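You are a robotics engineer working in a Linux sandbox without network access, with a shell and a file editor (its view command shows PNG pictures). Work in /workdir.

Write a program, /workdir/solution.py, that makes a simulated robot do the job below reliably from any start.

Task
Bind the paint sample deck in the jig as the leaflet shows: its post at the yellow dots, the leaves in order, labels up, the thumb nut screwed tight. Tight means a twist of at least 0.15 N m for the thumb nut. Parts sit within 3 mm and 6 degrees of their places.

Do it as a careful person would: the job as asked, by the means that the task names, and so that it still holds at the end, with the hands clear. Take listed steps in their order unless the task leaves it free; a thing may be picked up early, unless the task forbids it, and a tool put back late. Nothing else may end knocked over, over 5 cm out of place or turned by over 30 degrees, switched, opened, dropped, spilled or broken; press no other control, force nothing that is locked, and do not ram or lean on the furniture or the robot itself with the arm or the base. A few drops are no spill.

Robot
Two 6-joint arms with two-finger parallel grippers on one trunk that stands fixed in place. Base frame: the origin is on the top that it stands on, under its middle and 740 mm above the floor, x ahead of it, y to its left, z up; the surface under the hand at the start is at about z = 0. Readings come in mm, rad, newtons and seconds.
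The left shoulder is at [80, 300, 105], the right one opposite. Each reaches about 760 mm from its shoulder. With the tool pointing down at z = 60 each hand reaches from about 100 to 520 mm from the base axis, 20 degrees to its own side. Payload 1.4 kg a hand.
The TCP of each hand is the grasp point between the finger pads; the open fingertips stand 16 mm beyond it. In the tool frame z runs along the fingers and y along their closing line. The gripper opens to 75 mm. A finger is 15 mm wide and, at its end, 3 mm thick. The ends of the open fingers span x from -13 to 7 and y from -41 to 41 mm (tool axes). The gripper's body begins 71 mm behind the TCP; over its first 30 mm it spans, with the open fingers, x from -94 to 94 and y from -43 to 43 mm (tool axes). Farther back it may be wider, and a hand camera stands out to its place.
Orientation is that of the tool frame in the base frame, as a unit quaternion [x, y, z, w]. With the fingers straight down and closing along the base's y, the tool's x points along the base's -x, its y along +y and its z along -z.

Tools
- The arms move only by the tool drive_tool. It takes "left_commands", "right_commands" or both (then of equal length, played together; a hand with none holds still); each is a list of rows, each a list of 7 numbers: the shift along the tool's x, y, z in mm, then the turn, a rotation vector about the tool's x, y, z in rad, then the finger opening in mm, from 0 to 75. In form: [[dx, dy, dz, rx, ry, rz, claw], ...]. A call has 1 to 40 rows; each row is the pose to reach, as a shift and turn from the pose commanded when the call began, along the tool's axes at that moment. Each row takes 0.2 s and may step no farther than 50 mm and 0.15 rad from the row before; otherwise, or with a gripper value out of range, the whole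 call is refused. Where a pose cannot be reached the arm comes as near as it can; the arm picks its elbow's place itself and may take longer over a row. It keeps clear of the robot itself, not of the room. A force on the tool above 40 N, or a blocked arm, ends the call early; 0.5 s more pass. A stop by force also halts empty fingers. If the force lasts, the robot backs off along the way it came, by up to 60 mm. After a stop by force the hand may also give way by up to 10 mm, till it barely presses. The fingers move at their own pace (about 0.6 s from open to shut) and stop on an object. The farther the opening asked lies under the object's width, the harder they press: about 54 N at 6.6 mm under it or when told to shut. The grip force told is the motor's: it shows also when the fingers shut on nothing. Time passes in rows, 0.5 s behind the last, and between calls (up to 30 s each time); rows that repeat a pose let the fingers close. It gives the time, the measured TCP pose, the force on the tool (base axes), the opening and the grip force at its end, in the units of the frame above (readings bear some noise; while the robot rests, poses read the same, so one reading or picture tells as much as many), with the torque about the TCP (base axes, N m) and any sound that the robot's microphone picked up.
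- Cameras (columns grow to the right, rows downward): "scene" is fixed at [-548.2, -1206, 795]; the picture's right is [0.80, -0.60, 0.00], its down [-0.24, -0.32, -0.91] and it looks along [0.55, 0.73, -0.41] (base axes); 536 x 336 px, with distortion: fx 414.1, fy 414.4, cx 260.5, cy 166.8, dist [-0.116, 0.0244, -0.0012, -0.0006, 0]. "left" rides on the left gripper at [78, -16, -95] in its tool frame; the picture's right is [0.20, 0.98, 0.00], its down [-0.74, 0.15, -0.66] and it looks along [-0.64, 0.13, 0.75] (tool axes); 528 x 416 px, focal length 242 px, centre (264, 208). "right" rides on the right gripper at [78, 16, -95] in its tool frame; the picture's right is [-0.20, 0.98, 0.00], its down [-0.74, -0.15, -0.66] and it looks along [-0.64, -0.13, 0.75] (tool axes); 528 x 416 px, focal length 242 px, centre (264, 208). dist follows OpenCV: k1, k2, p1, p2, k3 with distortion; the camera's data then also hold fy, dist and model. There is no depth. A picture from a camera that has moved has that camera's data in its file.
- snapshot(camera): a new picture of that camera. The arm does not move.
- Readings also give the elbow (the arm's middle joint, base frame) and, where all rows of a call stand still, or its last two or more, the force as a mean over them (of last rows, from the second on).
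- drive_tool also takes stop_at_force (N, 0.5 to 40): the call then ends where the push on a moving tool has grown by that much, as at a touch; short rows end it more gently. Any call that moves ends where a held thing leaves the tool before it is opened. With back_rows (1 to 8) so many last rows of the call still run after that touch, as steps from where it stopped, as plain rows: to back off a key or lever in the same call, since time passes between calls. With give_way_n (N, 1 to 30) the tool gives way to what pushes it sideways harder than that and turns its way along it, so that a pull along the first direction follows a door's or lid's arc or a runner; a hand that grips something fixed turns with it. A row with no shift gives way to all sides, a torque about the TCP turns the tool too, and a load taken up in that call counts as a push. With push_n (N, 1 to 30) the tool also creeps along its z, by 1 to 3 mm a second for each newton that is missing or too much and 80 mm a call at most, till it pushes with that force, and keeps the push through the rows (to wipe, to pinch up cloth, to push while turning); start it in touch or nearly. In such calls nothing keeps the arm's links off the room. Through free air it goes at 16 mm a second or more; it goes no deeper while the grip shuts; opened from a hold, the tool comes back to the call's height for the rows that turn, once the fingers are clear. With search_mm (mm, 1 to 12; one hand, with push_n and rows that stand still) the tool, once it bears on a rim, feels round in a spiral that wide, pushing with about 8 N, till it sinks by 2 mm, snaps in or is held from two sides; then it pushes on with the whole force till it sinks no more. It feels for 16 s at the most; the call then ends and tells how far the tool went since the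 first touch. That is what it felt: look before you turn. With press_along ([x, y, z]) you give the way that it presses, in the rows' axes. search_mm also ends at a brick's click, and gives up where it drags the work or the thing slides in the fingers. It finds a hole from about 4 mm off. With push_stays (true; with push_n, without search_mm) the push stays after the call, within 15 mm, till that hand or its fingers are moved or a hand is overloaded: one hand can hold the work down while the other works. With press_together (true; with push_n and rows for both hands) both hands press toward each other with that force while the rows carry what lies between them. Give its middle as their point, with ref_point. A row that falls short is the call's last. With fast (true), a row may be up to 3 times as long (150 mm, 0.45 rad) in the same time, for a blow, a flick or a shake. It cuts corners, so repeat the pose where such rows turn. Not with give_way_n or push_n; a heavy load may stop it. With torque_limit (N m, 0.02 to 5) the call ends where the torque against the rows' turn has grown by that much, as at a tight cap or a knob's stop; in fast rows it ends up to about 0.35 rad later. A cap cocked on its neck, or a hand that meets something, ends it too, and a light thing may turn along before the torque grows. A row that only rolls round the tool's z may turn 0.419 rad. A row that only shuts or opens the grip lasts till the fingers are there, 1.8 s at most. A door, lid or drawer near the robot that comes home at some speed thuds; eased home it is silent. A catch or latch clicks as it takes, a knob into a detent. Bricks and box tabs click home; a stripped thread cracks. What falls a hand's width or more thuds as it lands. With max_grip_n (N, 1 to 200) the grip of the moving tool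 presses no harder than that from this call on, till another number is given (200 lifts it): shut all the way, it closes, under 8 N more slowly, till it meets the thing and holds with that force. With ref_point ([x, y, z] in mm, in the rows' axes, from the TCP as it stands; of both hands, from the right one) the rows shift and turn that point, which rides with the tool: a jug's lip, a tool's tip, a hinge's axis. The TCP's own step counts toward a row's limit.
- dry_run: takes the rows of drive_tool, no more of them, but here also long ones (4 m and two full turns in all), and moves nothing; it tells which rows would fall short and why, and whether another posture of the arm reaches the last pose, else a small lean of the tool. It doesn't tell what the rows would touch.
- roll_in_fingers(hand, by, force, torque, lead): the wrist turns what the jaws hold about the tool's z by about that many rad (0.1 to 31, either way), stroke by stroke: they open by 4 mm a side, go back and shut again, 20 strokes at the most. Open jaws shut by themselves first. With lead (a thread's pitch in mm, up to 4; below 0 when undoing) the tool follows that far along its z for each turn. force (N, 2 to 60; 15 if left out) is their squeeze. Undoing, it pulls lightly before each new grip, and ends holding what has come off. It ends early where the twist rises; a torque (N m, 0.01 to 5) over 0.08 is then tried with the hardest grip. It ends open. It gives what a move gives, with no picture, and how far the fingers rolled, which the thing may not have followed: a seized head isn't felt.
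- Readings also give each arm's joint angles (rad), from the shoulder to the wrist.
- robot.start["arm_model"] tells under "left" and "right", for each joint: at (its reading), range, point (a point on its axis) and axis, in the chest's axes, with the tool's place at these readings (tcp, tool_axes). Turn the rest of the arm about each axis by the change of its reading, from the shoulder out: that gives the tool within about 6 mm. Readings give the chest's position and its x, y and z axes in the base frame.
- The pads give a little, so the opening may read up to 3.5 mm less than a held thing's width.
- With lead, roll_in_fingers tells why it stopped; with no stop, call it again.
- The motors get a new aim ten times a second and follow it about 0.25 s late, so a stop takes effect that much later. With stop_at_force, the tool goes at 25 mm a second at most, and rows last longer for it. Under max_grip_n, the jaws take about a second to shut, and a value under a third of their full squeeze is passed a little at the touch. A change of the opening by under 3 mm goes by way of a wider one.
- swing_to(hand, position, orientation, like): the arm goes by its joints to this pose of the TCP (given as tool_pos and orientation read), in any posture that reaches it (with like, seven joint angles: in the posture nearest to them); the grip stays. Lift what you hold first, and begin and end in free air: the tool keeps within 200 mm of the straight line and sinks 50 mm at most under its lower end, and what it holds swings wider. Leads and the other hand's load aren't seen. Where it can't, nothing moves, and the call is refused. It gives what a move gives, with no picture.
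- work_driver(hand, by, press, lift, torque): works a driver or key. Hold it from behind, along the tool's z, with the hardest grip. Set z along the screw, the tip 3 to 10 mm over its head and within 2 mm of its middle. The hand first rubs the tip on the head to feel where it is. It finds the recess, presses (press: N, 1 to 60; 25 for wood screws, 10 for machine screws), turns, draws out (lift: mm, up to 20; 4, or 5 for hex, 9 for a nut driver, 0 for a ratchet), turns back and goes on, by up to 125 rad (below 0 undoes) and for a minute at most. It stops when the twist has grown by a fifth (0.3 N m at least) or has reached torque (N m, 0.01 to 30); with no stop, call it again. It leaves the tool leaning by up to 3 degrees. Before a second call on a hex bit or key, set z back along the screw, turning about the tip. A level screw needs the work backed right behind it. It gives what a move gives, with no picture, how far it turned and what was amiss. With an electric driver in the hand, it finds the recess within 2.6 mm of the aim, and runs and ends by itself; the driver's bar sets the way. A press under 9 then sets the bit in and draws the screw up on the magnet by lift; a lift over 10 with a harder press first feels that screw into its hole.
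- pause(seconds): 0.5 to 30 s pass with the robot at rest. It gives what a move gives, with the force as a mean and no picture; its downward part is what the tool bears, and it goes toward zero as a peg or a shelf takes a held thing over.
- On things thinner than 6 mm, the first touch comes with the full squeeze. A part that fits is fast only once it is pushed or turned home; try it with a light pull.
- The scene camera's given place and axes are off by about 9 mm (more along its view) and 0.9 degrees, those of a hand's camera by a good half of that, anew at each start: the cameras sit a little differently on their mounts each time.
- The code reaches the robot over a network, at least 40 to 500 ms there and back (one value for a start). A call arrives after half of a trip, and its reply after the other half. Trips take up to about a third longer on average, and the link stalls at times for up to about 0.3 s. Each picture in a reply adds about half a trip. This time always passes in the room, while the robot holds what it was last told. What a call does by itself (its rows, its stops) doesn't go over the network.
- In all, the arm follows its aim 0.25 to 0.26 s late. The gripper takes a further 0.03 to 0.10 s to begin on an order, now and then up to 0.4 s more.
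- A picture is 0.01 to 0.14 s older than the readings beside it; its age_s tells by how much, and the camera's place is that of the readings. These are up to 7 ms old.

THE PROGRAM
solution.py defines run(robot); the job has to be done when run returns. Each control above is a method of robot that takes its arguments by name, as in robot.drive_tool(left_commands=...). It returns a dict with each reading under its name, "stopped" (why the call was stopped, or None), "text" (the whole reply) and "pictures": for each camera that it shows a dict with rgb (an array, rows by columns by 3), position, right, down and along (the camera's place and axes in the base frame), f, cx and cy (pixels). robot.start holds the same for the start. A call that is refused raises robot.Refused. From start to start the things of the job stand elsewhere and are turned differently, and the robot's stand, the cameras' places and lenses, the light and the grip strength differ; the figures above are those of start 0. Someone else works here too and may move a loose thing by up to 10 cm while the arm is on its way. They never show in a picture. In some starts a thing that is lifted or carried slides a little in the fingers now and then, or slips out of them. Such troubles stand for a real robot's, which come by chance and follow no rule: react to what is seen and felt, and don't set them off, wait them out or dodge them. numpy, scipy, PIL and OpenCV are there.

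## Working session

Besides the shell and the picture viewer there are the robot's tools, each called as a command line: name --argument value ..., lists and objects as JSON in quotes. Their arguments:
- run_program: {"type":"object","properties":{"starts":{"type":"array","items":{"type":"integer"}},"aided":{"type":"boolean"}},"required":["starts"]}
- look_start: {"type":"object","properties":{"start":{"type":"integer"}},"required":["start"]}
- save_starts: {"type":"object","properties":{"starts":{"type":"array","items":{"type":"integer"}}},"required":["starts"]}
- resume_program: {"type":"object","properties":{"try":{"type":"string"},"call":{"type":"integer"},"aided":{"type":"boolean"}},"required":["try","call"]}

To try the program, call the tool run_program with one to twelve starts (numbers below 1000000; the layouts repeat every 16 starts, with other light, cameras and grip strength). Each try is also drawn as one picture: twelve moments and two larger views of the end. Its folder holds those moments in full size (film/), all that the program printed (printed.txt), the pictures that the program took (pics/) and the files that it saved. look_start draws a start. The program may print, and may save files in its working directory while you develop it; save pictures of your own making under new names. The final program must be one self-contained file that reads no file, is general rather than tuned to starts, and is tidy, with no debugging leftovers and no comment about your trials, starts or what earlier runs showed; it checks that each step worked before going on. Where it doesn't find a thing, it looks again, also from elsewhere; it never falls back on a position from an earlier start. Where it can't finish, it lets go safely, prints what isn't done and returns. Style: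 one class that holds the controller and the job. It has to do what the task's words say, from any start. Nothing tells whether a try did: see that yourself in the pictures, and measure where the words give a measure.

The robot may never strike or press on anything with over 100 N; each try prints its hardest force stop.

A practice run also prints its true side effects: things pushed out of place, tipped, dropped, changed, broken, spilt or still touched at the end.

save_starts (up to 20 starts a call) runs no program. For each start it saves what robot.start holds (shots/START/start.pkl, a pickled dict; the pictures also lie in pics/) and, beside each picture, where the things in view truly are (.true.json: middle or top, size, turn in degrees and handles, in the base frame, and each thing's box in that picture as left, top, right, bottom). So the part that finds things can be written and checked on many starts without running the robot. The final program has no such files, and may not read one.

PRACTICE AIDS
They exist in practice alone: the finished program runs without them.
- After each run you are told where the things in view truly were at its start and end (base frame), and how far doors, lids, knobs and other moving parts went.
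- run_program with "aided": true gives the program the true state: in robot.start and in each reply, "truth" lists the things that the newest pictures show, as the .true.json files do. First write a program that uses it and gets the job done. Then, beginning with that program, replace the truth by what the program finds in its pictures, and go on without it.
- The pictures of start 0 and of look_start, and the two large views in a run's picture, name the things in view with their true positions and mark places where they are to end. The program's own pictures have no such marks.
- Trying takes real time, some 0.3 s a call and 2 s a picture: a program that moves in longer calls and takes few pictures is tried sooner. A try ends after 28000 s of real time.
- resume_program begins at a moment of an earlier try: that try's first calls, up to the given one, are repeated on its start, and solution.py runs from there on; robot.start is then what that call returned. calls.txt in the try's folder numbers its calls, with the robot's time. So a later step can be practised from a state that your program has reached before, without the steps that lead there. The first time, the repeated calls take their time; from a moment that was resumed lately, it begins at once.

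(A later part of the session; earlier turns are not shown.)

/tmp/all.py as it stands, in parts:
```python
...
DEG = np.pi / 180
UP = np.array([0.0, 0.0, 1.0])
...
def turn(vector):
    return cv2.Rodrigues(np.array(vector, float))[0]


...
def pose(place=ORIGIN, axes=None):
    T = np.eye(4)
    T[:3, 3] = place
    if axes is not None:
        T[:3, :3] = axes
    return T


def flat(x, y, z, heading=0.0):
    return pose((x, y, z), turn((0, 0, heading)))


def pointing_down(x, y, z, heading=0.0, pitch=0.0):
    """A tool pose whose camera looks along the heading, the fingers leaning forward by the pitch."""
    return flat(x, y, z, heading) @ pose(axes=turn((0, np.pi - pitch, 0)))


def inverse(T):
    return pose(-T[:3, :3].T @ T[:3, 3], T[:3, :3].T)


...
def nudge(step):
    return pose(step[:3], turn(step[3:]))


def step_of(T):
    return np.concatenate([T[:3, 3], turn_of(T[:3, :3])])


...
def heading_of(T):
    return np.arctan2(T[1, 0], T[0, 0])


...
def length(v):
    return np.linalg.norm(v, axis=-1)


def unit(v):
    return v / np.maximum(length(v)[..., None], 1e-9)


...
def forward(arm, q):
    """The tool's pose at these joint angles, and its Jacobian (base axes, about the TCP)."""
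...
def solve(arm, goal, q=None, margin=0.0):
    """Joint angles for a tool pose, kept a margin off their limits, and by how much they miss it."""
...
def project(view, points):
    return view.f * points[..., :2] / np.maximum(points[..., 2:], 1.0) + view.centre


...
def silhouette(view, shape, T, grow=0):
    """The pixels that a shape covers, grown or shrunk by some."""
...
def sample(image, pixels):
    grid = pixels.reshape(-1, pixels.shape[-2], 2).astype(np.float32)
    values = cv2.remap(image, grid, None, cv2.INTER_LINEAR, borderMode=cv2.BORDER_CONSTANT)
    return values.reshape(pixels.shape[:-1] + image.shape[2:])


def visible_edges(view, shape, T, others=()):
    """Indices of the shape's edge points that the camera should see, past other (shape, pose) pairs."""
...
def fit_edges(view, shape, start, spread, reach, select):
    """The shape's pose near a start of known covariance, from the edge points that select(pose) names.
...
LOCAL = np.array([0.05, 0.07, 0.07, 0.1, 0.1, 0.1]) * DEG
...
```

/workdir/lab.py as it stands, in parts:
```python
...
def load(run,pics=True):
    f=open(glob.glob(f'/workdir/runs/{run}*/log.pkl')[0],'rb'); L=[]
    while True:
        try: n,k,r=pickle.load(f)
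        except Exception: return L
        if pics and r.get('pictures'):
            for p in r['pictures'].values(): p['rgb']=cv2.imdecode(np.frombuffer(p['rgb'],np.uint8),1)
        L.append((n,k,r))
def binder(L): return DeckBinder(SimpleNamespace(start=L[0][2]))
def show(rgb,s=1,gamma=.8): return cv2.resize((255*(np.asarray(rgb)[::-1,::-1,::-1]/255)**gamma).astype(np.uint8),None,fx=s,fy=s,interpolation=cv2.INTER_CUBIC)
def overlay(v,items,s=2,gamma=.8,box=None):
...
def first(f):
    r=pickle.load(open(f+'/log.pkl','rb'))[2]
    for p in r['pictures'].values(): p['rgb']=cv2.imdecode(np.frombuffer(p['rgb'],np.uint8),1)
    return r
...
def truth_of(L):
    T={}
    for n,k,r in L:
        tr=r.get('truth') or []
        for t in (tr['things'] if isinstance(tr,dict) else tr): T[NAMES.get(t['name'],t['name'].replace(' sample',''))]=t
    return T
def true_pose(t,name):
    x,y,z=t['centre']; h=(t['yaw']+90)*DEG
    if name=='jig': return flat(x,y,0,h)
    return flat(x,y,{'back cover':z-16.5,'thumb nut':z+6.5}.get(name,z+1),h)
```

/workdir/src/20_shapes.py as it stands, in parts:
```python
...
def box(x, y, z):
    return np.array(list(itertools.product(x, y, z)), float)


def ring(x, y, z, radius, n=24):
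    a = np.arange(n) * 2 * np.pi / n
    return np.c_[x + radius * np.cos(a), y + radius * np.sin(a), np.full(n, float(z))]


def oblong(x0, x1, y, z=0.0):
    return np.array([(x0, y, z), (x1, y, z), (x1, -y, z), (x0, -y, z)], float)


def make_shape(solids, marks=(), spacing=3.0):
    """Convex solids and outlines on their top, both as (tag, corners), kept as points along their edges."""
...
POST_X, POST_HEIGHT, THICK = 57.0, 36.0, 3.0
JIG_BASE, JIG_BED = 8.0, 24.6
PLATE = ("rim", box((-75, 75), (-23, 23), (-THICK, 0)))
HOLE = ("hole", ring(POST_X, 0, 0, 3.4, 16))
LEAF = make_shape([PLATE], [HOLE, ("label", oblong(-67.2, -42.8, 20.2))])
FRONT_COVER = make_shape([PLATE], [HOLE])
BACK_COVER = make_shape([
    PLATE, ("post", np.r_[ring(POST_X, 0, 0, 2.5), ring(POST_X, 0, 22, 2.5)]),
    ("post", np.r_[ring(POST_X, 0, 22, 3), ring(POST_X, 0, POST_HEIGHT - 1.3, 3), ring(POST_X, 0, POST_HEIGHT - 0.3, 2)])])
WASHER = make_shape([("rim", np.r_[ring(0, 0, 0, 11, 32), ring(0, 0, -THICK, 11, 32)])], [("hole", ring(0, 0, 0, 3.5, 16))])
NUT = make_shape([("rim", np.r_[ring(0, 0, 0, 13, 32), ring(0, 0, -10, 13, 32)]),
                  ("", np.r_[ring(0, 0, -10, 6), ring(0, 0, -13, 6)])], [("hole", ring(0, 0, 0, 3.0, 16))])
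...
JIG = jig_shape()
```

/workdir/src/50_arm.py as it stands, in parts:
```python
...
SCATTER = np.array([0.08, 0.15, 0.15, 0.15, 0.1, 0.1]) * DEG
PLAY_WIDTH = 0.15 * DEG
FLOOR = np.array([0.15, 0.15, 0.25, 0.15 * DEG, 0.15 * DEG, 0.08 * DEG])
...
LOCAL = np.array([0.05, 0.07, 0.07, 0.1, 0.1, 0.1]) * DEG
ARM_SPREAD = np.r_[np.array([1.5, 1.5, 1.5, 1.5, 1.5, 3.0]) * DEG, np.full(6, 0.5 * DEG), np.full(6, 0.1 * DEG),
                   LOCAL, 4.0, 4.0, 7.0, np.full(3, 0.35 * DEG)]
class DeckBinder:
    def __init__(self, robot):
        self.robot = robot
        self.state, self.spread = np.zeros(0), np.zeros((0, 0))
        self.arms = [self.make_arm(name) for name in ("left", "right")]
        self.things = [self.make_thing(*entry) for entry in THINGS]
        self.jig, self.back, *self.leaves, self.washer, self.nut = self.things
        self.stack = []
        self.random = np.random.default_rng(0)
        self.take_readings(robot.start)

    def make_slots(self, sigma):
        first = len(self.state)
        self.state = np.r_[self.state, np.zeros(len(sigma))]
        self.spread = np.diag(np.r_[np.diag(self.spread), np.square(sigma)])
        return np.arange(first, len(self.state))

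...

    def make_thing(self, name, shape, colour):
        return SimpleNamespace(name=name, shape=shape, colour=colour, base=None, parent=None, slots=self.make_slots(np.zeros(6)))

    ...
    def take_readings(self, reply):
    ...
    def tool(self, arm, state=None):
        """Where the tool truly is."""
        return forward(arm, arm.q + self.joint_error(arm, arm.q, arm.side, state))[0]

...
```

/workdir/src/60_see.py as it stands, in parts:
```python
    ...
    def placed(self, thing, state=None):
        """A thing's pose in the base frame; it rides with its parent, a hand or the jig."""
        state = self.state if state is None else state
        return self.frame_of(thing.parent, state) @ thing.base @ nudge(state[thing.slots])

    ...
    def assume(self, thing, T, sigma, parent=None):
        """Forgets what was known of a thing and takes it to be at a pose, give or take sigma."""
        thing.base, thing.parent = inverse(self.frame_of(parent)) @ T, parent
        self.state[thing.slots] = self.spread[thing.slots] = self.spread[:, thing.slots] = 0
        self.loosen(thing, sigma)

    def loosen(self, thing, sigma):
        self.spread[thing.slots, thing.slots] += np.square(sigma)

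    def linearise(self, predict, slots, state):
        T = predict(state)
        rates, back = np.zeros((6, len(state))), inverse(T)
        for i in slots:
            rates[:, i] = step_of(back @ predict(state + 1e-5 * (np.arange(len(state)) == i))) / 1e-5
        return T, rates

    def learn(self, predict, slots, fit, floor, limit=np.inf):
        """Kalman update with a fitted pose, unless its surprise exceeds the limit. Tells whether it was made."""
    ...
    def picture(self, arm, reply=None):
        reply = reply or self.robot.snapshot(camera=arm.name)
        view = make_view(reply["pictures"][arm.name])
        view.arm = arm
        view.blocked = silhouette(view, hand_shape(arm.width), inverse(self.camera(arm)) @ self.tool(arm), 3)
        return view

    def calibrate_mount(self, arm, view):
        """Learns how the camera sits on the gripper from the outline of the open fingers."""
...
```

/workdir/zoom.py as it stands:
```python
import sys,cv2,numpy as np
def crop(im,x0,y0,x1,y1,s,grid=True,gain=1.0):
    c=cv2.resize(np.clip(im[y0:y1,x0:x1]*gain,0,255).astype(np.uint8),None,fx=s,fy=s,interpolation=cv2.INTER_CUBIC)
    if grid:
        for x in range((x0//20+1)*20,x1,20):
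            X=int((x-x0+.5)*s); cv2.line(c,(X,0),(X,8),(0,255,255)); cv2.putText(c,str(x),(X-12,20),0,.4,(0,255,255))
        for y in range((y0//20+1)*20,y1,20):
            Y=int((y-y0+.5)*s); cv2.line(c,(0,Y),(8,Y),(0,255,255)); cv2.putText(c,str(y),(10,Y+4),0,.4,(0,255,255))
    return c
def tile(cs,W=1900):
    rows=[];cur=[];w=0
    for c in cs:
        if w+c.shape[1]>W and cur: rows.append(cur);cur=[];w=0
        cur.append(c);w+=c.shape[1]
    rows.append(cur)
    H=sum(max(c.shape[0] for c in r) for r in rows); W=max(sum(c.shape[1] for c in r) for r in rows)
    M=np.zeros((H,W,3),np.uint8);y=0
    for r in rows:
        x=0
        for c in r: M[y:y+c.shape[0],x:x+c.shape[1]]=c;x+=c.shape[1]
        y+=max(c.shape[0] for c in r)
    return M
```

```bash
cd /workdir && python3 - <<'E'
from lab import *
b=DeckBinder(SimpleNamespace(start=pickle.load(open('shots/0/start.pkl','rb'))))
O={0:[[0.03,0.1,-0.45,0.56,0.67,-0.4,-0.43,0.19,-0.08,-0.5],[-1.63,3.27,-1.56,3.02,-0.44,-2.07,1.34,-0.02,0.18,-0.45],[-1.59,-0.9,-0.4,0.35,-2.29,3.8,-0.9,-0.5,-0.45,-0.76],[-0.52,3.09,-2.42,2.62,1.12,-0.97,1.35,-0.4,0.06,-0.56],[-0.01,-2.18,1.67,-2.19,-0.33,-0.82,0.21,-0.04,-0.11,0.57],[-1.39,0.53,-0.87,1.1,-2.31,-0.28,-0.03,-0.43,-0.19,-0.5],[0.38,-1.88,0.58,-1.29,0.13,1.85,-1.05,-0.32,-0.09,0.33]],
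1:[[0.41,0.27,-0.31,0.03,0.53,-2.72,0.04,-0.08,-0.53,-0.09],[0.6,-2.34,0.86,-1.48,0.09,0,-1.06,0,-0.45,-0.55],[1.06,-3.87,2.57,-2.87,0.54,2.28,-1.41,0.51,-0.21,-0.95],[-0.41,3.3,-2.08,2.9,0.16,1.33,0.94,-0.04,-0.13,0.05],[-2.23,2.8,-1.22,2.64,-1.53,0.58,0.93,0.69,-0.09,0.8]]}
for i in O:
  a=b.arms[i]
  for o in O[i]:
    out=[]
    for z in (120,30):
        q=solve(a,pointing_down(370,a.point[0,1],z))[0]; J=forward(a,q)[1]; d=(np.array(o[:6])+np.r_[0,o[6:],0]*J[2]/300)*DEG; e=J@d; out+=[e[:3].round(1),(e[3:]/DEG).round(1)]
    print(*out)
E
```

```text
[ 0.2  2.1 -0.1] [ 0.7  0.5 -0.4] [ 0.2  2.1 -0.2] [ 0.7  0.5 -0.4]
[-5.9  9.1 -2. ] [-0.4  3.5 -0.4] [-6.7  9.1 -2.4] [-0.4  3.5 -0.4]
[-1.  -1.   0.6] [-2.3  0.2  5.4] [-0.7 -1.   0.6] [-2.3  0.2  5.4]
[-1.7  6.8  0.8] [ 1.1  2.3 -0.5] [-1.3  6.8  0.3] [ 1.1  2.3 -0.5]
[ 1.6 -0.3  4.2] [-0.3 -2.9 -0.8] [ 2.9 -0.3  4.6] [-0.3 -2.9 -0.8]
[-2.   1.   0.1] [-2.3  1.1  1.1] [-1.9  1.   0. ] [-2.3  1.   1.1]
[ 1.9 -3.1  0.5] [ 0.1 -1.4  1.5] [ 2.2 -3.1  0.7] [ 0.1 -1.4  1.5]
[ 1.3 -1.4 -0.3] [-0.5 -0.1  3.1] [ 1.3 -1.4 -0.3] [-0.5 -0.1  3.1]
[2.6 3.  2.3] [-0.1 -2.   0.6] [3.4 3.  2.5] [-0.1 -2.   0.6]
[2.4 5.9 2.4] [-0.5 -3.2 -1.2] [2.9 5.9 2.8] [-0.5 -3.2 -1.2]
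[-3.  -1.7 -2.4] [-0.2  3.2 -1.7] [-3.7 -1.7 -2.9] [-0.2  3.2 -1.7]
[-3.5 -7.2 -1.4] [ 1.5  2.8 -2.8] [-4.2 -7.2 -1.9] [ 1.5  2.9 -2.8]
```

View /workdir/v/a.png

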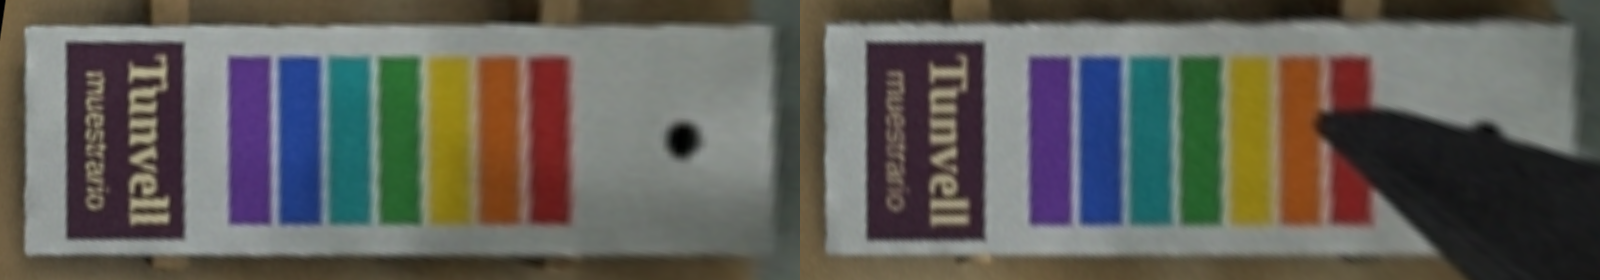

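```bash
cd /workdir && python3 - <<'E'
import re
s=open('src/20_shapes.py').read()
s=s.replace('''FRONT_COVER = make_shape([PLATE], [HOLE])''','''FRONT_COVER = make_shape([PLATE], [HOLE, ("label", oblong(-66.7, -43.3, 19.8))])''')
open('src/20_shapes.py','w').write(s)
s=open('src/50_arm.py').read()
s=s.replace("np.array([1.5, 1.5, 1.5, 1.5, 1.5, 3.0]) * DEG, np.full(6, 0.5 * DEG), np.full(6, 0.1 * DEG),","np.full(6, 3 * DEG), np.full(6, 0.5 * DEG), np.full(6, 0.1 * DEG),")
s=s.replace('''        self.take_readings(robot.start)
''','''        self.take_readings(robot.start)
        for arm in self.arms:
            # The readings are off by degrees in direction, yet only by millimetres in place.
            block, J = np.ix_(arm.slots[:6], arm.slots[:6]), forward(arm, arm.q)[1][:3]
            self.spread[block] = np.linalg.inv(np.linalg.inv(self.spread[block]) + J.T @ J / 6.0 ** 2)
''')
s=s.replace('''    def make_thing(self, name, shape, colour):
        return SimpleNamespace(name=name, shape=shape, colour=colour, base=None, parent=None, slots=self.make_slots(np.zeros(6)))''','''    def make_thing(self, name, shape, probes):
        return SimpleNamespace(name=name, shape=shape, probes=probes, round=shape is WASHER or shape is NUT,
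                               base=None, parent=None, slots=self.make_slots(np.zeros(6)))''')
open('src/50_arm.py','w').write(s)
E
cat > src/40_things.py <<'E'

# ---------------------------------------------------------------- colours

# Ranges of hue (degrees), saturation and brightness (1 is that of the picture's lighter parts).
COLOURS = {
    "purple": ((255, 295), (0.25, 2), (0.15, 9)), "blue": ((220, 240), (0.3, 2), (0.15, 9)),
    "teal": ((160, 192), (0.35, 2), (0.15, 9)), "green": ((98, 142), (0.28, 2), (0.15, 9)),
    "yellow": ((42, 64), (0.4, 2), (0.5, 9)), "orange": ((14, 31), (0.58, 2), (0.3, 9)),
    "red": ((-12, 12), (0.42, 2), (0.2, 9)), "jig blue": ((204, 221), (0.16, 0.66), (0.1, 9)),
    "brass": ((41, 66), (0.3, 2), (0.12, 9)), "wood": ((24, 42), (0.22, 0.7), (0.15, 9)),
    "dark": (None, (-1, 0.22), (-1, 0.62)), "white": (None, (-1, 0.24), (0.85, 9))}
LEAF_ORDER = ("purple", "blue", "teal", "green", "yellow", "orange", "red")


def likeness(view, colour):
    """For each pixel, 1 where it has the colour, -1 where not and 0 where the hand is in the way."""
    if not view.colours:
        hue, saturation, brightness = cv2.split(cv2.cvtColor(cv2.GaussianBlur(view.rgb, (0, 0), 0.7), cv2.COLOR_RGB2HSV))
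        view.colours["all"] = hue, saturation, brightness / np.percentile(brightness[view.blocked == 0], 75)
    if colour not in view.colours:
        hue, saturation, brightness = view.colours["all"]
        hues, saturations, brightnesses = COLOURS[colour]
        inside = np.minimum(np.minimum(saturation - saturations[0], saturations[1] - saturation) / 0.06,
                            np.minimum(brightness - brightnesses[0], brightnesses[1] - brightness) / 0.08)
        if hues:
            off = np.abs((hue - np.mean(hues) + 180) % 360 - 180)
            inside = np.minimum(inside, (np.ptp(hues) / 2 - off) / 2.5)
        view.colours[colour] = (inside.clip(-1, 1) * (view.blocked == 0)).astype(np.float32)
    return view.colours[colour]


def colour_score(view, probes, poses):
    """For each pose, how well the picture has the probes' colours (up to 1), and how much of them it shows."""
    score = shown = 0.0
    for colour, weight, points in probes:
        pixels = project(view, points @ poses[:, :3, :3].transpose(0, 2, 1) + poses[:, None, :3, 3])
        score = score + weight * sample(likeness(view, colour), pixels).mean(1)
        shown = shown + abs(weight) * sample((view.blocked == 0).astype(np.float32), pixels).mean(1)
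    return score, shown


def scatter(T, spread, n, random):
    """Random poses round a pose."""
    steps = random.multivariate_normal(np.zeros(6), spread, n, method="cholesky")
    poses = np.tile(np.eye(4), (n, 1, 1))
    poses[:, :3, :3], poses[:, :3, 3] = Rotation.from_rotvec(steps[:, 3:]).as_matrix(), steps[:, :3]
    return T @ poses, steps


def colour_fit(view, probes, start, spread, random):
    """The pose near a start at which the colours fit best, by ever narrower random tries."""
    T, prior = start, np.linalg.inv(spread)
    for scale in (1.3, 0.8, 0.5, 0.3, 0.2, 0.1):
        poses, steps = scatter(T, spread * scale ** 2, 250, random)
        off = steps + step_of(inverse(start) @ T)
        score = colour_score(view, probes, poses)[0] - 0.004 * ((off @ prior) * off).sum(1)
        T = T @ nudge(steps[np.argsort(-score)[:8]].mean(0))
    return T


def grid(x, y, z=0.0):
    return box(np.linspace(*x), y, (z,))


def border(x, y, z=0.0):
    return np.r_[grid((-x + 6, x - 6, 10), (-y, y), z), box((-x, x), np.linspace(-y + 6, y - 6, 5), (z,))]


# Probes: a colour, the weight for (or against) it, and the points at which it should show. The main colour is first.
def leaf_probes(colour):
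    return [(colour, 0.45, np.r_[grid((-39, 72, 8), (-20.5, 0, 20.5)), box((-72,), (-18, 0, 18), (0,))]),
            (colour, -0.35, border(78, 26, -1.5)), (colour, -0.1, grid((-64, -46, 2), (-16, -6, 6, 16))),
            ("white", 0.1, grid((-64, -46, 2), (-16, -6, 6, 16)))]


FRONT_PROBES = [*[(colour, 0.08, box((10 * i - 30,), (-14, -5, 5, 14), (0,))) for i, colour in enumerate(LEAF_ORDER)],
                ("white", 0.3, np.r_[grid((39, 72, 4), (-20, -9, 9, 20)), grid((-38, 30, 5), (-20, 20))]),
                ("white", -0.14, grid((-64, -46, 2), (-16, 0, 16)))]
BACK_PROBES = [("dark", 0.45, grid((-72, 72, 9), (-20.5, -8, 8, 20.5))), ("dark", -0.4, border(78, 26.5, -1.5)),
               ("brass", 0.15, box((POST_X,), (0,), (8, 14, 20, 26, 31)))]
WASHER_PROBES = [("dark", 0.55, np.r_[ring(0, 0, 0, 6, 8), ring(0, 0, 0, 9.5, 12)]), ("dark", -0.45, ring(0, 0, -1.5, 14.5, 16))]
NUT_PROBES = [("brass", 0.55, np.r_[ring(0, 0, 0, 6.5, 8), ring(0, 0, 0, 11, 12), ring(0, 0, -9, 11, 12)]),
              ("brass", -0.45, ring(0, 0, -5, 20, 16))]
JIG_PROBES = [("jig blue", 0.45, np.r_[grid((-91, 68, 9), (-41, -30, 30, 41), JIG_BASE), box((-91, 91), (-15, 0, 15), (JIG_BASE,))]),
              ("jig blue", -0.35, border(100, 50, 4)), ("yellow", 0.2, box((80, 86), (-33, -28, 28, 33), (JIG_BASE,)))]

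# The jig, then the parts in the order in which the leaflet stacks them.
THINGS = [("jig", JIG, JIG_PROBES), ("back cover", BACK_COVER, BACK_PROBES),
          *[(colour + " leaf", LEAF, leaf_probes(colour)) for colour in LEAF_ORDER],
          ("front cover", FRONT_COVER, FRONT_PROBES), ("washer", WASHER, WASHER_PROBES), ("thumb nut", NUT, NUT_PROBES)]

E
cat > src/62_track.py <<'E'
    def fit_thing(self, view, thing, start, spread, coarse):
        """Fits a thing's edges near a pose, if wanted its colours first. Gives the fit only where both agree."""
        to_camera = inverse(self.camera(view.arm))
        others = [(other.shape, to_camera @ self.placed(other)) for other in self.things
                  if other is not thing and other.base is not None and (other.parent is not None or other is self.jig)]

        def select(T):
            return visible_edges(view, thing.shape, T, others)

        covered = view.blocked.copy()
        for other in self.things:
            if other is not thing and other.parent is view.arm:
                covered |= silhouette(view, other.shape, to_camera @ self.placed(other), 2)
        plain = view if (covered == view.blocked).all() else SimpleNamespace(**{**vars(view), "blocked": covered, "colours": {}})
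        if coarse:
            start = colour_fit(plain, thing.probes, start, spread, self.random)
        fit = fit_edges(view, thing.shape, start, spread, 5, select)
        if fit is None:
            return None
        (score,), (shown,) = colour_score(plain, thing.probes, fit.pose[None])
        fit.colour, fit.shown = score / max(shown, 0.05), shown
        fit.merit = (fit.quality - 0.3) * fit.colour * np.sqrt(shown)
        return fit if fit.quality > 0.55 and fit.colour > 0.5 and shown > 0.2 else None

    def relative(self, view, thing):
        """A thing's pose before the camera as a function of the filter's state, and the slots that this depends on."""
        slots = np.unique(np.r_[view.arm.slots, thing.slots, thing.parent.slots if thing.parent else []]).astype(int)
        return (lambda state: inverse(self.camera(view.arm, state)) @ self.placed(thing, state)), slots

    def track(self, view, thing):
        """Finds a thing in the picture near where it is expected, and learns from that."""
        predict, slots = self.relative(view, thing)
        if colour_score(view, thing.probes, predict(self.state)[None])[1][0] < 0.2:
            return None
        T, rates = self.linearise(predict, slots, self.state)
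        spread, best = rates @ self.spread @ rates.T, None
        for slack, coarse in ((0.3, False), (1.0, True), (1.0, True), (2.0, True)):
            fit = self.fit_thing(view, thing, T, spread + np.diag(np.square(slack * SHIFTED)), coarse)
            if fit and (best is None or fit.quality > best.quality + 0.03):
                best = fit
            if best and best.quality > 0.78:
                break
        if best and not self.learn(predict, slots, best, FLOOR, 25):
            self.loosen(thing, 3 * (SHIFTED * LEVEL if thing is self.jig else SHIFTED))
            self.learn(predict, slots, best, FLOOR)
        return best

    def spot(self, view, thing):
        """Seeks a thing anywhere on the table in this picture."""
        colour, _, points = thing.probes[0]
        v, u = np.nonzero(cv2.blur(likeness(view, colour), (3, 3)) > 0.5)
        camera, height = self.camera(view.arm), 0.0 if thing is self.jig else 16.0
        rays = np.c_[(np.c_[u, v] - view.centre) / view.f, np.ones(len(u))] @ camera[:3, :3].T
        depth = (height + points[0, 2] - camera[2, 3]) / np.minimum(rays[:, 2], -1e-3)
        near = depth < (400 if thing.round else 560)
        if near.sum() < 25:
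            return None
        pick = self.random.choice(np.flatnonzero(near), 1500 if thing.round else 5000)
        poses = np.tile(np.eye(4), (len(pick), 1, 1))
        poses[:, :3, :3] = Rotation.from_rotvec(np.outer(self.random.uniform(-np.pi, np.pi, len(pick)), UP)).as_matrix()
        poses[:, :3, 3] = camera[:3, 3] + rays[pick] * depth[pick, None] - np.einsum(
            "nij,nj->ni", poses[:, :3, :3], points[self.random.integers(len(points), size=len(pick))])
        score = colour_score(view, thing.probes, inverse(camera) @ poses)[0]
        sigma = LYING * LEVEL if thing is self.jig else LYING * (1, 1, 1, 2, 2, 1) if thing is self.nut else LYING
        spread, best = np.diag(np.square(sigma + SHIFTED * 2)), None
        for _ in range(3):
            i = score.argmax()
            if score[i] < 0.2:
                break
            for guess in (poses[i], poses[i] @ flat(0, 0, 0, np.pi))[:1 if thing.round else 2]:
                fit = self.fit_thing(view, thing, inverse(camera) @ guess, spread, True)
                if fit and fit.shown > (0.7 if thing.round else 0.5) and (best is None or fit.merit > best.merit):
                    best = fit
            score[length(poses[:, :3, 3] - poses[i, :3, 3]) < (15 if thing.round else 30)] = -1
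        if best is None:
            return None
        T = camera @ best.pose
        self.assume(thing, flat(*T[:2, 3], height, heading_of(T)), sigma * (3, 3, 1, 1, 1, 1))
        return best if self.learn(*self.relative(view, thing), best, FLOOR, 25) else self.forget(thing)

    @staticmethod
    def forget(thing):
        thing.base = thing.parent = None

E
sed -i 's/^PLAY_WIDTH = 0.15 \* DEG/PLAY_WIDTH = 0.15 * DEG\nSHIFTED = np.array([2.0, 2.0, 2.0, DEG, DEG, 1.5 * DEG])\nLYING = np.array([5.0, 5.0, 8.0, 7 * DEG, 7 * DEG, 8 * DEG])\nLEVEL = np.array([1.0, 1.0, 0.05, 0.01, 0.01, 1.0])/' src/50_arm.py
cat > t3.py <<'E'
from lab import *
ims=[]; tt=0
for f in sorted(glob.glob('runs/008*'))[int(sys.argv[1]):int(sys.argv[2])]:
    L=load(f[5:]); b=binder(L); TR=truth_of(L); log={t.name:'' for t in b.things}; Q=[]
    for a in b.arms: b.calibrate_mount(a,b.picture(a,L[0][2]))
    for n,k,r in L[1:]:
        if n!='snapshot': b.take_readings(r); continue
        arm=b.arms[k['camera']=='right']; v=b.picture(arm,r)
        for th in b.things:
            W=true_pose(TR[th.name],th.name); shown=colour_score(v,th.probes,(inverse(b.camera(arm))@W)[None])[1][0]; far=length(W[:3,3]-b.camera(arm)[:3,3])>450
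            t=time.time(); new=th.base is None; fit=b.spot(v,th) if new else b.track(v,th); tt+=time.time()-t
            if fit:
                e=step_of(inverse(W)@b.placed(th)); bad=length(e[:3])>14 or (abs(e[5])>.1 and not th.round); c='X' if bad else 'S' if new else 't'
                if bad or fit.quality<.0:
                    print(f[9:],len(log[th.name]),th.name,'BAD',b.placed(th)[:3,3],'%.2f %.2f %.2f'%(fit.quality,fit.colour,fit.shown)); u=(527,415)-project(v,fit.pose[:3,3]); ims.append(overlay(v,[(th.shape,fit.pose,fit)],2,.8,(*(u-60),*(u+60)))); b.forget(th)
            else:
                c='.' if shown<.6 or far else 'm' if new else 'M'
                if c=='M' and len(ims)<20: T=inverse(b.camera(arm))@b.placed(th); u=(527,415)-project(v,T[:3,3]); ims.append(overlay(v,[(th.shape,T)],2,.8,(*(u-60),*(u+60))))
            log[th.name]+=c
    for th in b.things:
        e=step_of(inverse(true_pose(TR[th.name],th.name))@b.placed(th)) if th.base is not None else np.zeros(6)
        if 'leaf' not in th.name or set(log[th.name])&set('mMX'): print(f[9:],'%-12s'%th.name,log[th.name],e[:3].round(1),(e[3:]/DEG).round(1),TR[th.name].get('tilt') or '')
print('time',tt)
if ims: cv2.imwrite('v/a.png',tile(ims,1700))
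E
time python3 t3.py 0 4
```

```text
start103 0 orange leaf BAD [256.17 384.97   5.83] 0.85 0.88 0.57
start103 0 thumb nut BAD [ 479.94 -162.48    8.46] 0.91 0.51 1.00
start103 1 washer BAD [536.32 242.5   13.78] 0.64 0.98 1.00
start103 3 washer BAD [542.67 335.78  12.36] 0.63 0.94 1.00
start103 4 washer BAD [ 189.13 -199.79   14.6 ] 0.73 0.73 0.76
start103 12 back cover BAD [116.42 -87.72  10.  ] 0.56 0.72 0.54
start103 jig          S.tttMt..t..ttt...ttt.t. [-1.2  0.8 -0.5] [0.1 0.3 0.1] 
start103 back cover   ............XS....tttttt [ 1.9 -1.   0.2] [-0.7  0.   0.3] 
start103 orange leaf  XS....ttt.....t......... [-2.5  1.3 -0.8] [0.4 0.7 0.6] 
start103 front cover  ............Sttttttttttt [ 0.7  0.1 -1. ] [-0.4 -0.1  0. ] 
start103 washer       .X.XX.......St.tt.tttttt [ 1.6 -1.  -1. ] [ 0.7 -0.6 10.8] 
start103 thumb nut    X..........Stt.tt...tttt [ 1.1  0.8 -1.2] [ -2.   -0.3 -48.4] 
start105 1 red leaf BAD [320.64 239.42  14.27] 0.73 0.99 0.85
start105 2 purple leaf BAD [315.37 295.38  22.01] 0.68 1.00 0.21
start105 2 green leaf BAD [310.81 159.29  19.58] 0.94 0.97 0.99
start105 3 jig BAD [315.5   47.11   0.27] 0.80 0.69 0.96
start105 3 back cover BAD [724.87 545.68  14.74] 0.62 0.70 0.67
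start105 3 blue leaf BAD [ 382.61 -242.09    5.04] 0.73 0.93 0.55
start105 3 red leaf BAD [313.36 227.67  19.42] 0.74 0.97 0.97
start105 4 jig BAD [315.12  50.06   0.01] 0.88 0.85 0.83
start105 4 green leaf BAD [310.43 161.28  17.58] 0.93 0.91 0.48
start105 4 front cover BAD [ 299.92 -222.46   18.4 ] 0.84 0.99 0.66
start105 4 thumb nut BAD [ 506.79 -152.25   12.69] 0.73 0.58 1.00
start105 5 jig BAD [313.85  50.58  -0.12] 0.89 0.64 0.75
start105 5 purple leaf BAD [316.21 296.64  19.65] 0.69 0.98 0.49
start105 5 green leaf BAD [309.59 162.64  18.67] 0.72 0.99 0.86
start105 5 orange leaf BAD [320.14 364.62  18.62] 0.73 0.85 0.22
start105 5 red leaf BAD [313.1  228.7   19.55] 0.66 0.94 0.86
start105 6 purple leaf BAD [312.54 298.17  20.25] 0.78 0.95 0.82
start105 6 teal leaf BAD [319.09 436.07  18.84] 0.65 0.93 0.22
start105 6 green leaf BAD [305.01 162.92  19.56] 0.98 0.96 0.90
start105 6 orange leaf BAD [319.27 370.86  16.16] 0.75 0.81 0.53
start105 6 red leaf BAD [308.52 230.43  19.53] 0.73 0.97 0.88
start105 7 purple leaf BAD [310.39 299.21  19.31] 0.98 0.96 0.92
start105 7 teal leaf BAD [317.49 434.69  19.96] 0.70 0.94 0.73
start105 7 green leaf BAD [303.3  163.36  18.02] 0.86 0.94 0.57
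start105 7 orange leaf BAD [313.89 366.96  19.28] 0.75 0.96 0.83
start105 7 red leaf BAD [307.49 229.85  13.05] 0.94 0.96 0.62
start105 8 purple leaf BAD [311.01 300.51  17.11] 0.86 0.95 0.61
start105 8 teal leaf BAD [318.04 436.47  19.29] 0.91 0.97 0.91
start105 8 orange leaf BAD [314.7  368.37  17.34] 0.95 0.99 0.60
start105 9 back cover BAD [ 455.87 -229.91   19.66] 0.60 0.76 0.74
start105 14 orange leaf BAD [365.72 372.04  16.29] 0.62 0.56 0.50
start105 jig          S.tXXX...S..ttt.......t. [-2.9  0.7 -0.3] [0.1 0.2 0.4] 
start105 back cover   ...X.....XS.tttttttt..t. [-0.4 -1.2 -2.2] [-0.2  0.1  0.4] 
start105 purple leaf  SMXS.XXXX.....S......... [-3.6  5.1 -2.4] [0.9 0.1 0.1] 
start105 blue leaf    ...X.....S.ttttttttttttt [-0.4 -1.6 -1.8] [-0.1 -0.   0.2] 
start105 teal leaf    St....XXX............... [0. 0. 0.] [0. 0. 0.] 
start105 green leaf   S.XSXXXX......S......... [-4.3 -0.1 -0.2] [ 0.5  0.2 -0. ] 
start105 orange leaf  St.t.XXXX.....X......... [0. 0. 0.] [0. 0. 0.] 
start105 red leaf     SXSX.XXX......S......... [-5.3 -2.2  1.5] [0.9 0.5 0.5] 
start105 front cover  ....X....S.ttttttt..tttt [ 0.2 -2.  -1.4] [-0.3  0.1  0.4] 
start105 washer       ............mSttt...tttt [ 0.2 -1.6 -2.4] [ 0.9  0.  46.8] 
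start105 thumb nut    ....X......St..M.t..tttt [ 4.5 -3.6 -3.3] [13.4 34.6 -5.5] 37
start107 0 jig BAD [340.78  34.96  -0.01] 0.86 0.74 0.99
start107 0 back cover BAD [749.15 287.75  10.86] 0.68 0.54 0.72
start107 0 teal leaf BAD [326.34 433.92  21.77] 0.69 0.98 0.98
start107 1 back cover BAD [431.58 597.98  18.58] 0.71 0.54 0.52
start107 1 washer BAD [630.81 202.21  11.22] 0.70 0.95 1.00
start107 3 blue leaf BAD [ 378.37 -225.32   22.64] 0.70 0.82 0.98
start107 3 washer BAD [ 436.11 -230.87   13.88] 0.55 0.53 1.00
start107 4 blue leaf BAD [ 384.62 -244.63   13.83] 0.74 0.86 0.79
start107 5 yellow leaf BAD [ 526.22 -247.1    12.49] 0.67 0.63 0.71
start107 jig          X.StMtt..t..ttt.....t.t. [ 4.5  2.5 -0. ] [-0.1  0.3  1.1] 
start107 back cover   XX.S.t...tttt.ttttttM... [-5.9  9.9  0.7] [-0.4 12.4  1.1] 12
start107 blue leaf    ...XXS...t.ttttttttttttt [-1.1  7.9 -0.5] [ 0.7 -0.3  0.6] 
start107 teal leaf    XS....ttt.....t......... [-3.8  0.4  0.1] [0.2 1.2 1.4] 
start107 yellow leaf  .....X...St.t.t.tttt.... [-5.   8.9 -1. ] [-0.9  0.   1. ] 
start107 front cover  ...mS....t.ttttttt..tttt [-0.3  8.1  0.5] [ 0.  -0.3  0.5] 
start107 washer       .X.X........Stttt...tttt [ 0.2  9.1 -1.7] [ -0.8   1.6 150.2] 
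start107 thumb nut    ...........St..tM...tttt [5.9 6.6 1. ] [  0.7   0.4 -75.5] 
start110 0 teal leaf BAD [343.69 434.11   8.42] 0.57 0.88 1.00
start110 1 back cover BAD [523.85 634.48  12.63] 0.58 0.57 0.63
start110 1 purple leaf BAD [313.97 296.69  21.65] 0.97 0.98 1.00
start110 1 orange leaf BAD [316.84 365.28  20.91] 0.98 0.98 0.82
start110 1 red leaf BAD [311.16 230.19  20.92] 0.78 0.96 0.98
start110 2 jig BAD [315.85  49.25  -0.02] 0.85 0.89 0.65
start110 2 red leaf BAD [312.38 230.88  20.42] 0.93 0.96 1.00
start110 3 purple leaf BAD [314.73 299.36  19.26] 0.73 0.99 1.00
start110 3 orange leaf BAD [317.12 362.95  20.87] 0.61 0.92 0.53
start110 4 blue leaf BAD [ 370.48 -213.4    22.28] 0.69 0.92 0.26
start110 8 washer BAD [440.03 386.07  13.85] 0.76 0.53 1.00
start110 12 back cover BAD [ 207.31 -257.23   31.78] 0.58 0.66 1.00
start110 12 blue leaf BAD [ 392.77 -200.41   20.61] 0.79 0.85 0.97
start110 12 yellow leaf BAD [ 528.26 -194.86   20.17] 0.68 0.83 0.50
start110 13 blue leaf BAD [ 396.12 -199.47   17.77] 0.66 1.00 0.69
start110 13 green leaf BAD [317.26 174.56  19.96] 0.89 0.91 0.24
start110 13 front cover BAD [ 327.33 -201.9    20.52] 0.78 0.99 0.86
start110 13 thumb nut BAD [ 275.64 -227.33   18.8 ] 0.88 0.76 0.97
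start110 14 purple leaf BAD [315.72 312.14  21.34] 0.73 0.93 0.78
start110 14 blue leaf BAD [ 394.02 -197.52   20.21] 0.73 0.98 0.95
start110 14 teal leaf BAD [313.89 448.11  22.08] 0.73 0.76 0.44
start110 14 yellow leaf BAD [ 531.88 -192.24   17.23] 0.76 0.86 0.79
start110 14 orange leaf BAD [314.98 379.91  21.4 ] 0.69 0.64 0.57
start110 14 red leaf BAD [316.75 243.95  20.83] 0.77 0.90 0.69
start110 14 front cover BAD [ 329.01 -201.62   18.4 ] 0.77 0.99 0.88
start110 15 back cover BAD [ 224.77 -250.32    7.63] 0.62 0.51 0.60
start110 15 blue leaf BAD [ 398.97 -197.9    11.28] 0.88 0.97 0.73
start110 15 front cover BAD [ 329.15 -199.47   19.48] 0.99 0.98 1.00
start110 16 back cover BAD [ 216.69 -276.27    5.91] 0.74 0.65 0.65
start110 16 blue leaf BAD [ 396.57 -196.87   18.32] 0.98 0.96 0.99
start110 16 yellow leaf BAD [ 530.86 -190.41   17.64] 0.65 0.96 0.76
start110 16 front cover BAD [ 323.6  -202.96    6.72] 0.71 0.75 0.81
start110 17 blue leaf BAD [ 398.14 -196.23   18.05] 0.70 0.96 0.81
start110 17 yellow leaf BAD [ 532.87 -189.86   17.48] 1.00 0.93 0.99
start110 18 blue leaf BAD [ 394.71 -198.14   18.31] 0.74 0.87 0.82
start110 18 front cover BAD [ 334.36 -202.02   12.9 ] 0.69 0.67 0.87
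start110 18 thumb nut BAD [ 275.79 -226.5    19.39] 0.83 0.82 1.00
start110 19 blue leaf BAD [ 396.06 -197.6    20.06] 0.74 0.80 0.81
start110 19 front cover BAD [ 328.67 -200.76   20.29] 0.82 1.00 0.85
start110 19 thumb nut BAD [ 276.45 -226.5    18.93] 0.96 0.77 1.00
start110 20 back cover BAD [ 223.07 -254.66   10.17] 0.90 0.79 0.78
start110 20 blue leaf BAD [ 394.87 -198.43   17.12] 0.78 0.90 0.82
start110 20 front cover BAD [ 327.91 -201.64   18.26] 0.71 1.00 0.87
start110 20 thumb nut BAD [ 278.2  -226.53   14.14] 0.90 0.93 1.00
start110 21 back cover BAD [ 224.14 -253.6    10.49] 0.76 0.75 0.68
start110 21 blue leaf BAD [ 405.17 -194.28   12.11] 0.74 0.89 0.76
start110 21 front cover BAD [ 328.01 -201.17   19.1 ] 0.90 1.00 0.80
start110 21 thumb nut BAD [ 287.95 -225.4     0.66] 0.67 0.89 1.00
start110 22 back cover BAD [ 223.71 -253.24   11.5 ] 0.87 0.78 0.65
start110 22 blue leaf BAD [ 395.5  -197.18   19.26] 0.78 0.97 0.72
start110 22 front cover BAD [ 327.56 -200.32   20.11] 0.79 0.99 0.82
start110 22 thumb nut BAD [ 274.93 -226.62   20.61] 0.91 0.84 1.00
start110 23 blue leaf BAD [ 396.54 -197.22   19.15] 0.89 0.96 0.59
start110 23 front cover BAD [ 328.03 -200.34   20.1 ] 0.97 1.00 0.64
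start110 23 thumb nut BAD [ 275.15 -226.87   19.77] 0.94 0.74 1.00
start110 jig          m.XSttt..t..ttt.....t.t. [-0.4 12.2  0.1] [0.2 0.1 1.8] 
start110 back cover   .X.........mXS.XX.mmXXX. [0. 0. 0.] [0. 0. 0.] 10
start110 purple leaf  SX.X.Sttt.....X......... [0. 0. 0.] [0. 0. 0.] 
start110 blue leaf    ...SX....S.tXXXXXXXXXXXX [0. 0. 0.] [0. 0. 0.] 
start110 teal leaf    XS....ttt.....X......... [0. 0. 0.] [0. 0. 0.] 
start110 green leaf   S.tttttt.....XS......... [-6.4 12.6  1.2] [-1.5 -1.2  1.5] 
start110 yellow leaf  .....S...tt.X.X.XX...... [0. 0. 0.] [0. 0. 0.] 
start110 orange leaf  SX.X..Stt.....X......... [0. 0. 0.] [0. 0. 0.] 
start110 red leaf     SXXStttt......X......... [0. 0. 0.] [0. 0. 0.] 
start110 front cover  ...St....t.ttXXXXmXXXXXX [0. 0. 0.] [0. 0. 0.] 
start110 washer       ....m...X...Stttt.tttttt [-8.7  9.7 -2. ] [-1.  -0.3 42.2] 
start110 thumb nut    ....m......SMX..S.XXXXXX [0. 0. 0.] [0. 0. 0.] 
time 60.89121699333191
real	1m8.796s
user	1m8.371s
sys	0m0.554s
```

```bash
cd /workdir && cat > t4.py <<'E'
from lab import *
OUT={}
for f in sorted(glob.glob('runs/008*')):
    L=load(f[5:]); b=binder(L); TR=truth_of(L); obs=[]
    for a in b.arms: b.calibrate_mount(a,b.picture(a,L[0][2]))
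    for th in b.things:
        t=TR[th.name]; b.assume(th,true_pose(t,th.name),[.5,.5,.5,.003,.003,.01] if not t.get('tilt') else [3,3,3,.3,.3,.03])
    cams=[inverse(b.tool(a))@b.camera(a) for a in b.arms]; i=0
    for n,k,r in L[1:]:
        if n!='snapshot': b.take_readings(r); continue
        arm=b.arms[k['camera']=='right']; v=b.picture(arm,r); i+=1
        for th in b.things[:10]:
            if TR[th.name].get('tilt'): continue
            fit=b.track(v,th)
            if fit and fit.quality>.72 and fit.shown>.6 and fit.pose[2,3]<330: obs.append((int(arm.name=='right'),i,arm.q.copy(),arm.side.copy(),th.name,fit.pose,fit.curvature))
    OUT[f[9:]]=(b.arms,cams,{n:true_pose(TR[n],n) for n in TR if 'yaw' in TR[n]},obs)
pickle.dump(OUT,open('obs.pkl','wb'))
E
python3 t4.py; cat > t5.py <<'E'
from lab import *
from scipy.optimize import least_squares
import copy
OUT=pickle.load(open('obs.pkl','rb'))
res={}
for s,(arms,cams,W,obs) in OUT.items():
  for ai,arm in enumerate(arms):
    ob=[o for o in obs if o[0]==ai]; names=sorted({o[4] for o in ob}); looks=sorted({o[1] for o in ob})
    # linear model round a first joint-offset fit
    def cols(o,q0):
        T,J=forward(arm,o[2]+q0); P=inverse(cams[ai])@inverse(T)@W[o[4]]; Ro=W[o[4]][:3,:3]; d=W[o[4]][:3,3]-T[:3,3]
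        def eff(tw): return -np.vstack([Ro.T@(tw[:3]+np.cross(tw[3:].T,d).T),Ro.T@tw[3:]])
        Z=np.zeros((3,3)); R=T[:3,:3]; q=o[2]
        pts=[];Rr=np.eye(3);sh=np.zeros(3)
        for j in range(6): pts.append(Rr@arm.point[j]+sh); Rr=Rr@turn(arm.axis[j]*(q[j]-arm.rest[j])); sh=pts[j]-Rr@arm.point[j]
        links=np.array([unit(pts[j+1]-pts[j]) for j in (1,2,3)]).T
        A=dict(off=eff(J),sag=eff(J*J[2]/300),play=eff(J*o[3]),toolrot=eff(np.r_[Z,R]),toolpos=eff(np.r_[R,Z]),scale=eff(J*(q-arm.rest)),link=eff(np.r_[links,Z]),
          baserot=eff(np.r_[np.cross(np.eye(3),T[:3,3]-arm.point[0]).T,np.eye(3)]),basepos=eff(np.r_[np.eye(3),Z]),sin=eff(np.c_[J*np.sin(q),J*np.cos(q)]))
        H=o[6]; H=np.linalg.inv(np.eye(6)+H*FLOOR**2)@H; w,V=np.linalg.eigh((H+H.T)/2)
        return A,step_of(inverse(P)@o[5]),(V*np.sqrt(w.clip(0))).T
    SIG=dict(off=3*DEG,sag=.5*DEG,play=.1*DEG,toolrot=.4*DEG,toolpos=1.,scale=.005,link=1.,baserot=.3*DEG,basepos=2.,sin=.3*DEG)
    def solve_(use,q0,sig=SIG,local=LOCAL):
        rows=[];rhs=[]
        for o in ob:
            A,e,Wt=cols(o,q0); th=np.zeros((6,6*len(names))); k=names.index(o[4]); th[:,6*k:6*k+6]=np.diag([.5,.5,.7,.002,.002,.006]); lo=np.zeros((6,6*len(looks))); k=looks.index(o[1]); lo[:,6*k:6*k+6]=A['off']*local
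            rows.append(Wt@np.hstack([A[u]*sig[u] for u in use]+[th,lo])); rhs.append(Wt@(e+A['off']@q0))
        M=np.vstack(rows); y=np.concatenate(rhs); N=M.T@M+np.eye(M.shape[1]); x=np.linalg.solve(N,M.T@y); c=y@y-x@(M.T@y)
        return x,c,c+np.linalg.slogdet(N)[1],len(y)
    q0=np.zeros(6)
    for _ in range(3): q0=solve_(['off','sag','play'],q0)[0][:6]*SIG['off']
    base=['off','sag','play']; x,c,ev,n=solve_(base,q0); res.setdefault('n,chi',[]).append((n,int(c)))
    for name,use,sg,lc in [(u,base+[u],SIG,1) for u in list(SIG)[3:]]+[('toolrot3',base+['toolrot'],dict(SIG,toolrot=3*DEG),1),('toolrot3,off1',base+['toolrot'],dict(SIG,toolrot=3*DEG,off=.7*DEG),1),('sag1',base,dict(SIG,sag=DEG),1),('nosag',['off','play'],SIG,1),('noplay',['off','sag'],SIG,1),('local2',base,SIG,2),('local.5',base,SIG,.5)]:
        res.setdefault(name,[]).append(int(solve_(use,q0,sg,LOCAL*lc)[2]-ev))
    x=solve_(base+['toolrot'],q0,dict(SIG,toolrot=3*DEG))[0]; print(s,ai,(x[:6]*3).round(1),(x[6:12]*.5).round(1),(x[12:18]*.1),(x[18:21]*3).round(1))
for k,v in res.items(): print('%-14s'%k,v,sum(v) if k[0:2]!='n,' else '')
E
python3 t5.py
```

```text
start103 0 [ 0.   0.5 -0.7  0.7  0.7  1.1] [ 0.  -0.1 -0.  -0.2 -0.6 -0. ] [-0.24 -0.    0.04 -0.05  0.04 -0.01] [-0.1 -0.7  1.4]
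start103 1 [ 0.5  0.1 -0.3 -0.   0.6 -3.1] [ 0.  -0.  -0.1 -0.5 -0.4  0. ] [-0.14 -0.01  0.02 -0.02  0.01 -0.01] [-0.1  0.   0.4]
start105 0 [-1.5  5.  -3.5  4.4 -0.4  1.7] [ 0.   2.3 -1.  -0.3 -4.   0.1] [-0.48  0.13 -0.02 -0.24 -0.53 -0.03] [-0.1 -0.4  2.7]
start105 1 [ 0.4  0.2 -0.4  0.2  1.6 -0.1] [ 0.   0.  -0.3 -0.8 -0.6  0. ] [-0.14  0.07 -0.01  0.01  0.01 -0.08] [ 0.2  0.3 -0.1]
start107 0 [-0.9 -0.6 -0.8  0.6 -1.7  3.8] [ 0.  -0.9 -0.7 -0.4 -0.5 -0. ] [-0.07 -0.01 -0.01 -0.25 -0.09 -0.05] [ 0.7 -1.  -0.7]
start107 1 [ 0.3 -2.9  1.1 -1.6 -0.3 -0.5] [ 0.  -1.7  0.3  0.1 -1.3  0.1] [-0.12  0.   -0.04 -0.02 -0.05  0.09] [-0.2 -0.9 -0.6]
start110 0 [-0.3  2.8 -1.4  2.2  1.5  1.9] [ 0.   1.9 -0.2  0.1 -2.9  0. ] [-0.33  0.08 -0.04 -0.05 -0.54 -0.04] [-0.2  0.8  2.3]
start110 1 [ 0.7 -4.   1.8 -3.1  0.2  2.2] [ 0.  -1.7 -0.4 -0.1 -2.2  0. ] [-0.07  0.14  0.01  0.04 -0.16  0.06] [-0.4  0.1 -0.9]
start111 0 [ 1.  -2.6  1.2 -1.7  0.1 -1.1] [ 0.  -1.6  0.2 -0.   0.3 -0. ] [-0.05  0.04  0.08  0.06  0.15  0.02] [ 0.1 -0.6 -1. ]
start111 1 [ 1.4 -2.4  0.3 -1.4  1.9  0.7] [ 0.  -1.  -0.6 -0.4 -1.  -0. ] [ 0.01  0.08  0.03 -0.07 -0.15  0.  ] [-0.6 -0.2 -0.3]
start96 0 [-1.7  1.3 -1.6  1.7 -2.6  0.8] [ 0.   0.3 -0.7 -0.5 -0.9 -0. ] [-0.23  0.04  0.08 -0.1  -0.16 -0.02] [-0.  -0.8  1. ]
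start96 1 [-0.6  5.7 -3.   4.5  0.2  0.5] [ 0.   2.2  0.6 -0.5  0.9  0.1] [-0.16 -0.11  0.01 -0.02  0.04 -0.17] [ 0.5 -0.1  1.7]
start98 0 [ 0.2 -1.5  0.4 -1.  -0.1  0.9] [ 0.  -0.9 -0.2 -0.1  0.8  0. ] [-0.03  0.04  0.06 -0.01 -0.02 -0.01] [ 0.1 -1.1 -0.9]
start98 1 [-2.   3.  -1.   2.8 -1.7  0.9] [ 0.   1.2  0.7 -0.1  2.7 -0.2] [-0.18 -0.06 -0.   -0.03  0.03  0.07] [ 0.3 -0.2  0.2]
start99 0 [-0.6  2.2 -1.6  2.2  1.3  4. ] [ 0.   1.  -0.3 -0.2 -1.8 -0. ] [-0.33  0.08  0.03 -0.04 -0.18 -0.06] [-0.6 -0.5  3.8]
start99 1 [-0.9 -1.8  0.2 -0.7 -2.1  1.6] [ 0.  -0.8 -0.4  0.2 -0.9  0. ] [-0.06  0.05 -0.01 -0.03 -0.11  0.06] [-0.2  0.2 -0.6]
n,chi          [(138, 134), (162, 133), (126, 1808), (204, 258), (162, 330), (114, 668), (198, 1021), (168, 869), (120, 309), (66, 468), (180, 233), (132, 1020), (174, 259), (138, 858), (180, 656), (174, 514)] 
toolrot        [-14, 2, -4, -18, -32, -49, -31, -16, -6, -19, -16, -23, -34, -10, -46, -2] -318
toolpos        [-10, -4, -418, -30, -3, -28, -242, -111, -8, -21, -10, -21, -23, -85, -106, -12] -1132
scale          [-7, 4, -836, 4, -13, -158, -344, -310, -82, -75, -38, -319, -53, -65, -229, -63] -2584
link           [0, 0, -16, -15, -2, -54, -40, -94, -4, -23, -2, -163, -1, -92, -11, -34] -551
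baserot        [-23, -36, 0, -43, -81, -43, -11, -145, -48, -2, -12, -53, -56, -12, -13, -52] -630
basepos        [-21, -10, -1524, -25, -67, -315, -771, -581, -188, -165, -103, -786, -107, -554, -499, -134] -5850
sin            [-8, 4, -858, 3, -16, -158, -350, -309, -82, -75, -42, -328, -53, -80, -232, -61] -2645
toolrot3       [-10, 13, -6, -7, -31, -44, -33, -8, 0, -10, -10, -23, -31, 0, -66, 7] -259
toolrot3,off1  [-22, 13, 62, -19, -24, -40, -19, 30, 3, -3, 2, 60, -41, 29, -42, 10] -1
sag1           [-11, 2, -165, 1, -17, -60, -54, -45, -10, -20, -24, -30, -5, -46, -50, -4] -538
nosag          [10, -1, 205, 4, 64, 267, 154, 287, 72, 68, 17, 435, 56, 180, 56, 79] 1953
noplay         [44, 21, 366, 28, 21, 13, 276, 29, 11, 14, 62, 93, -7, 42, 95, 13] 1121
local2         [-10, 9, -904, -47, -67, -130, -406, -211, -68, -91, -74, -267, -29, -228, -315, -23] -2861
local.5        [36, 28, 1329, 162, 134, 177, 702, 309, 157, 138, 142, 459, 50, 393, 512, 67] 4795
```

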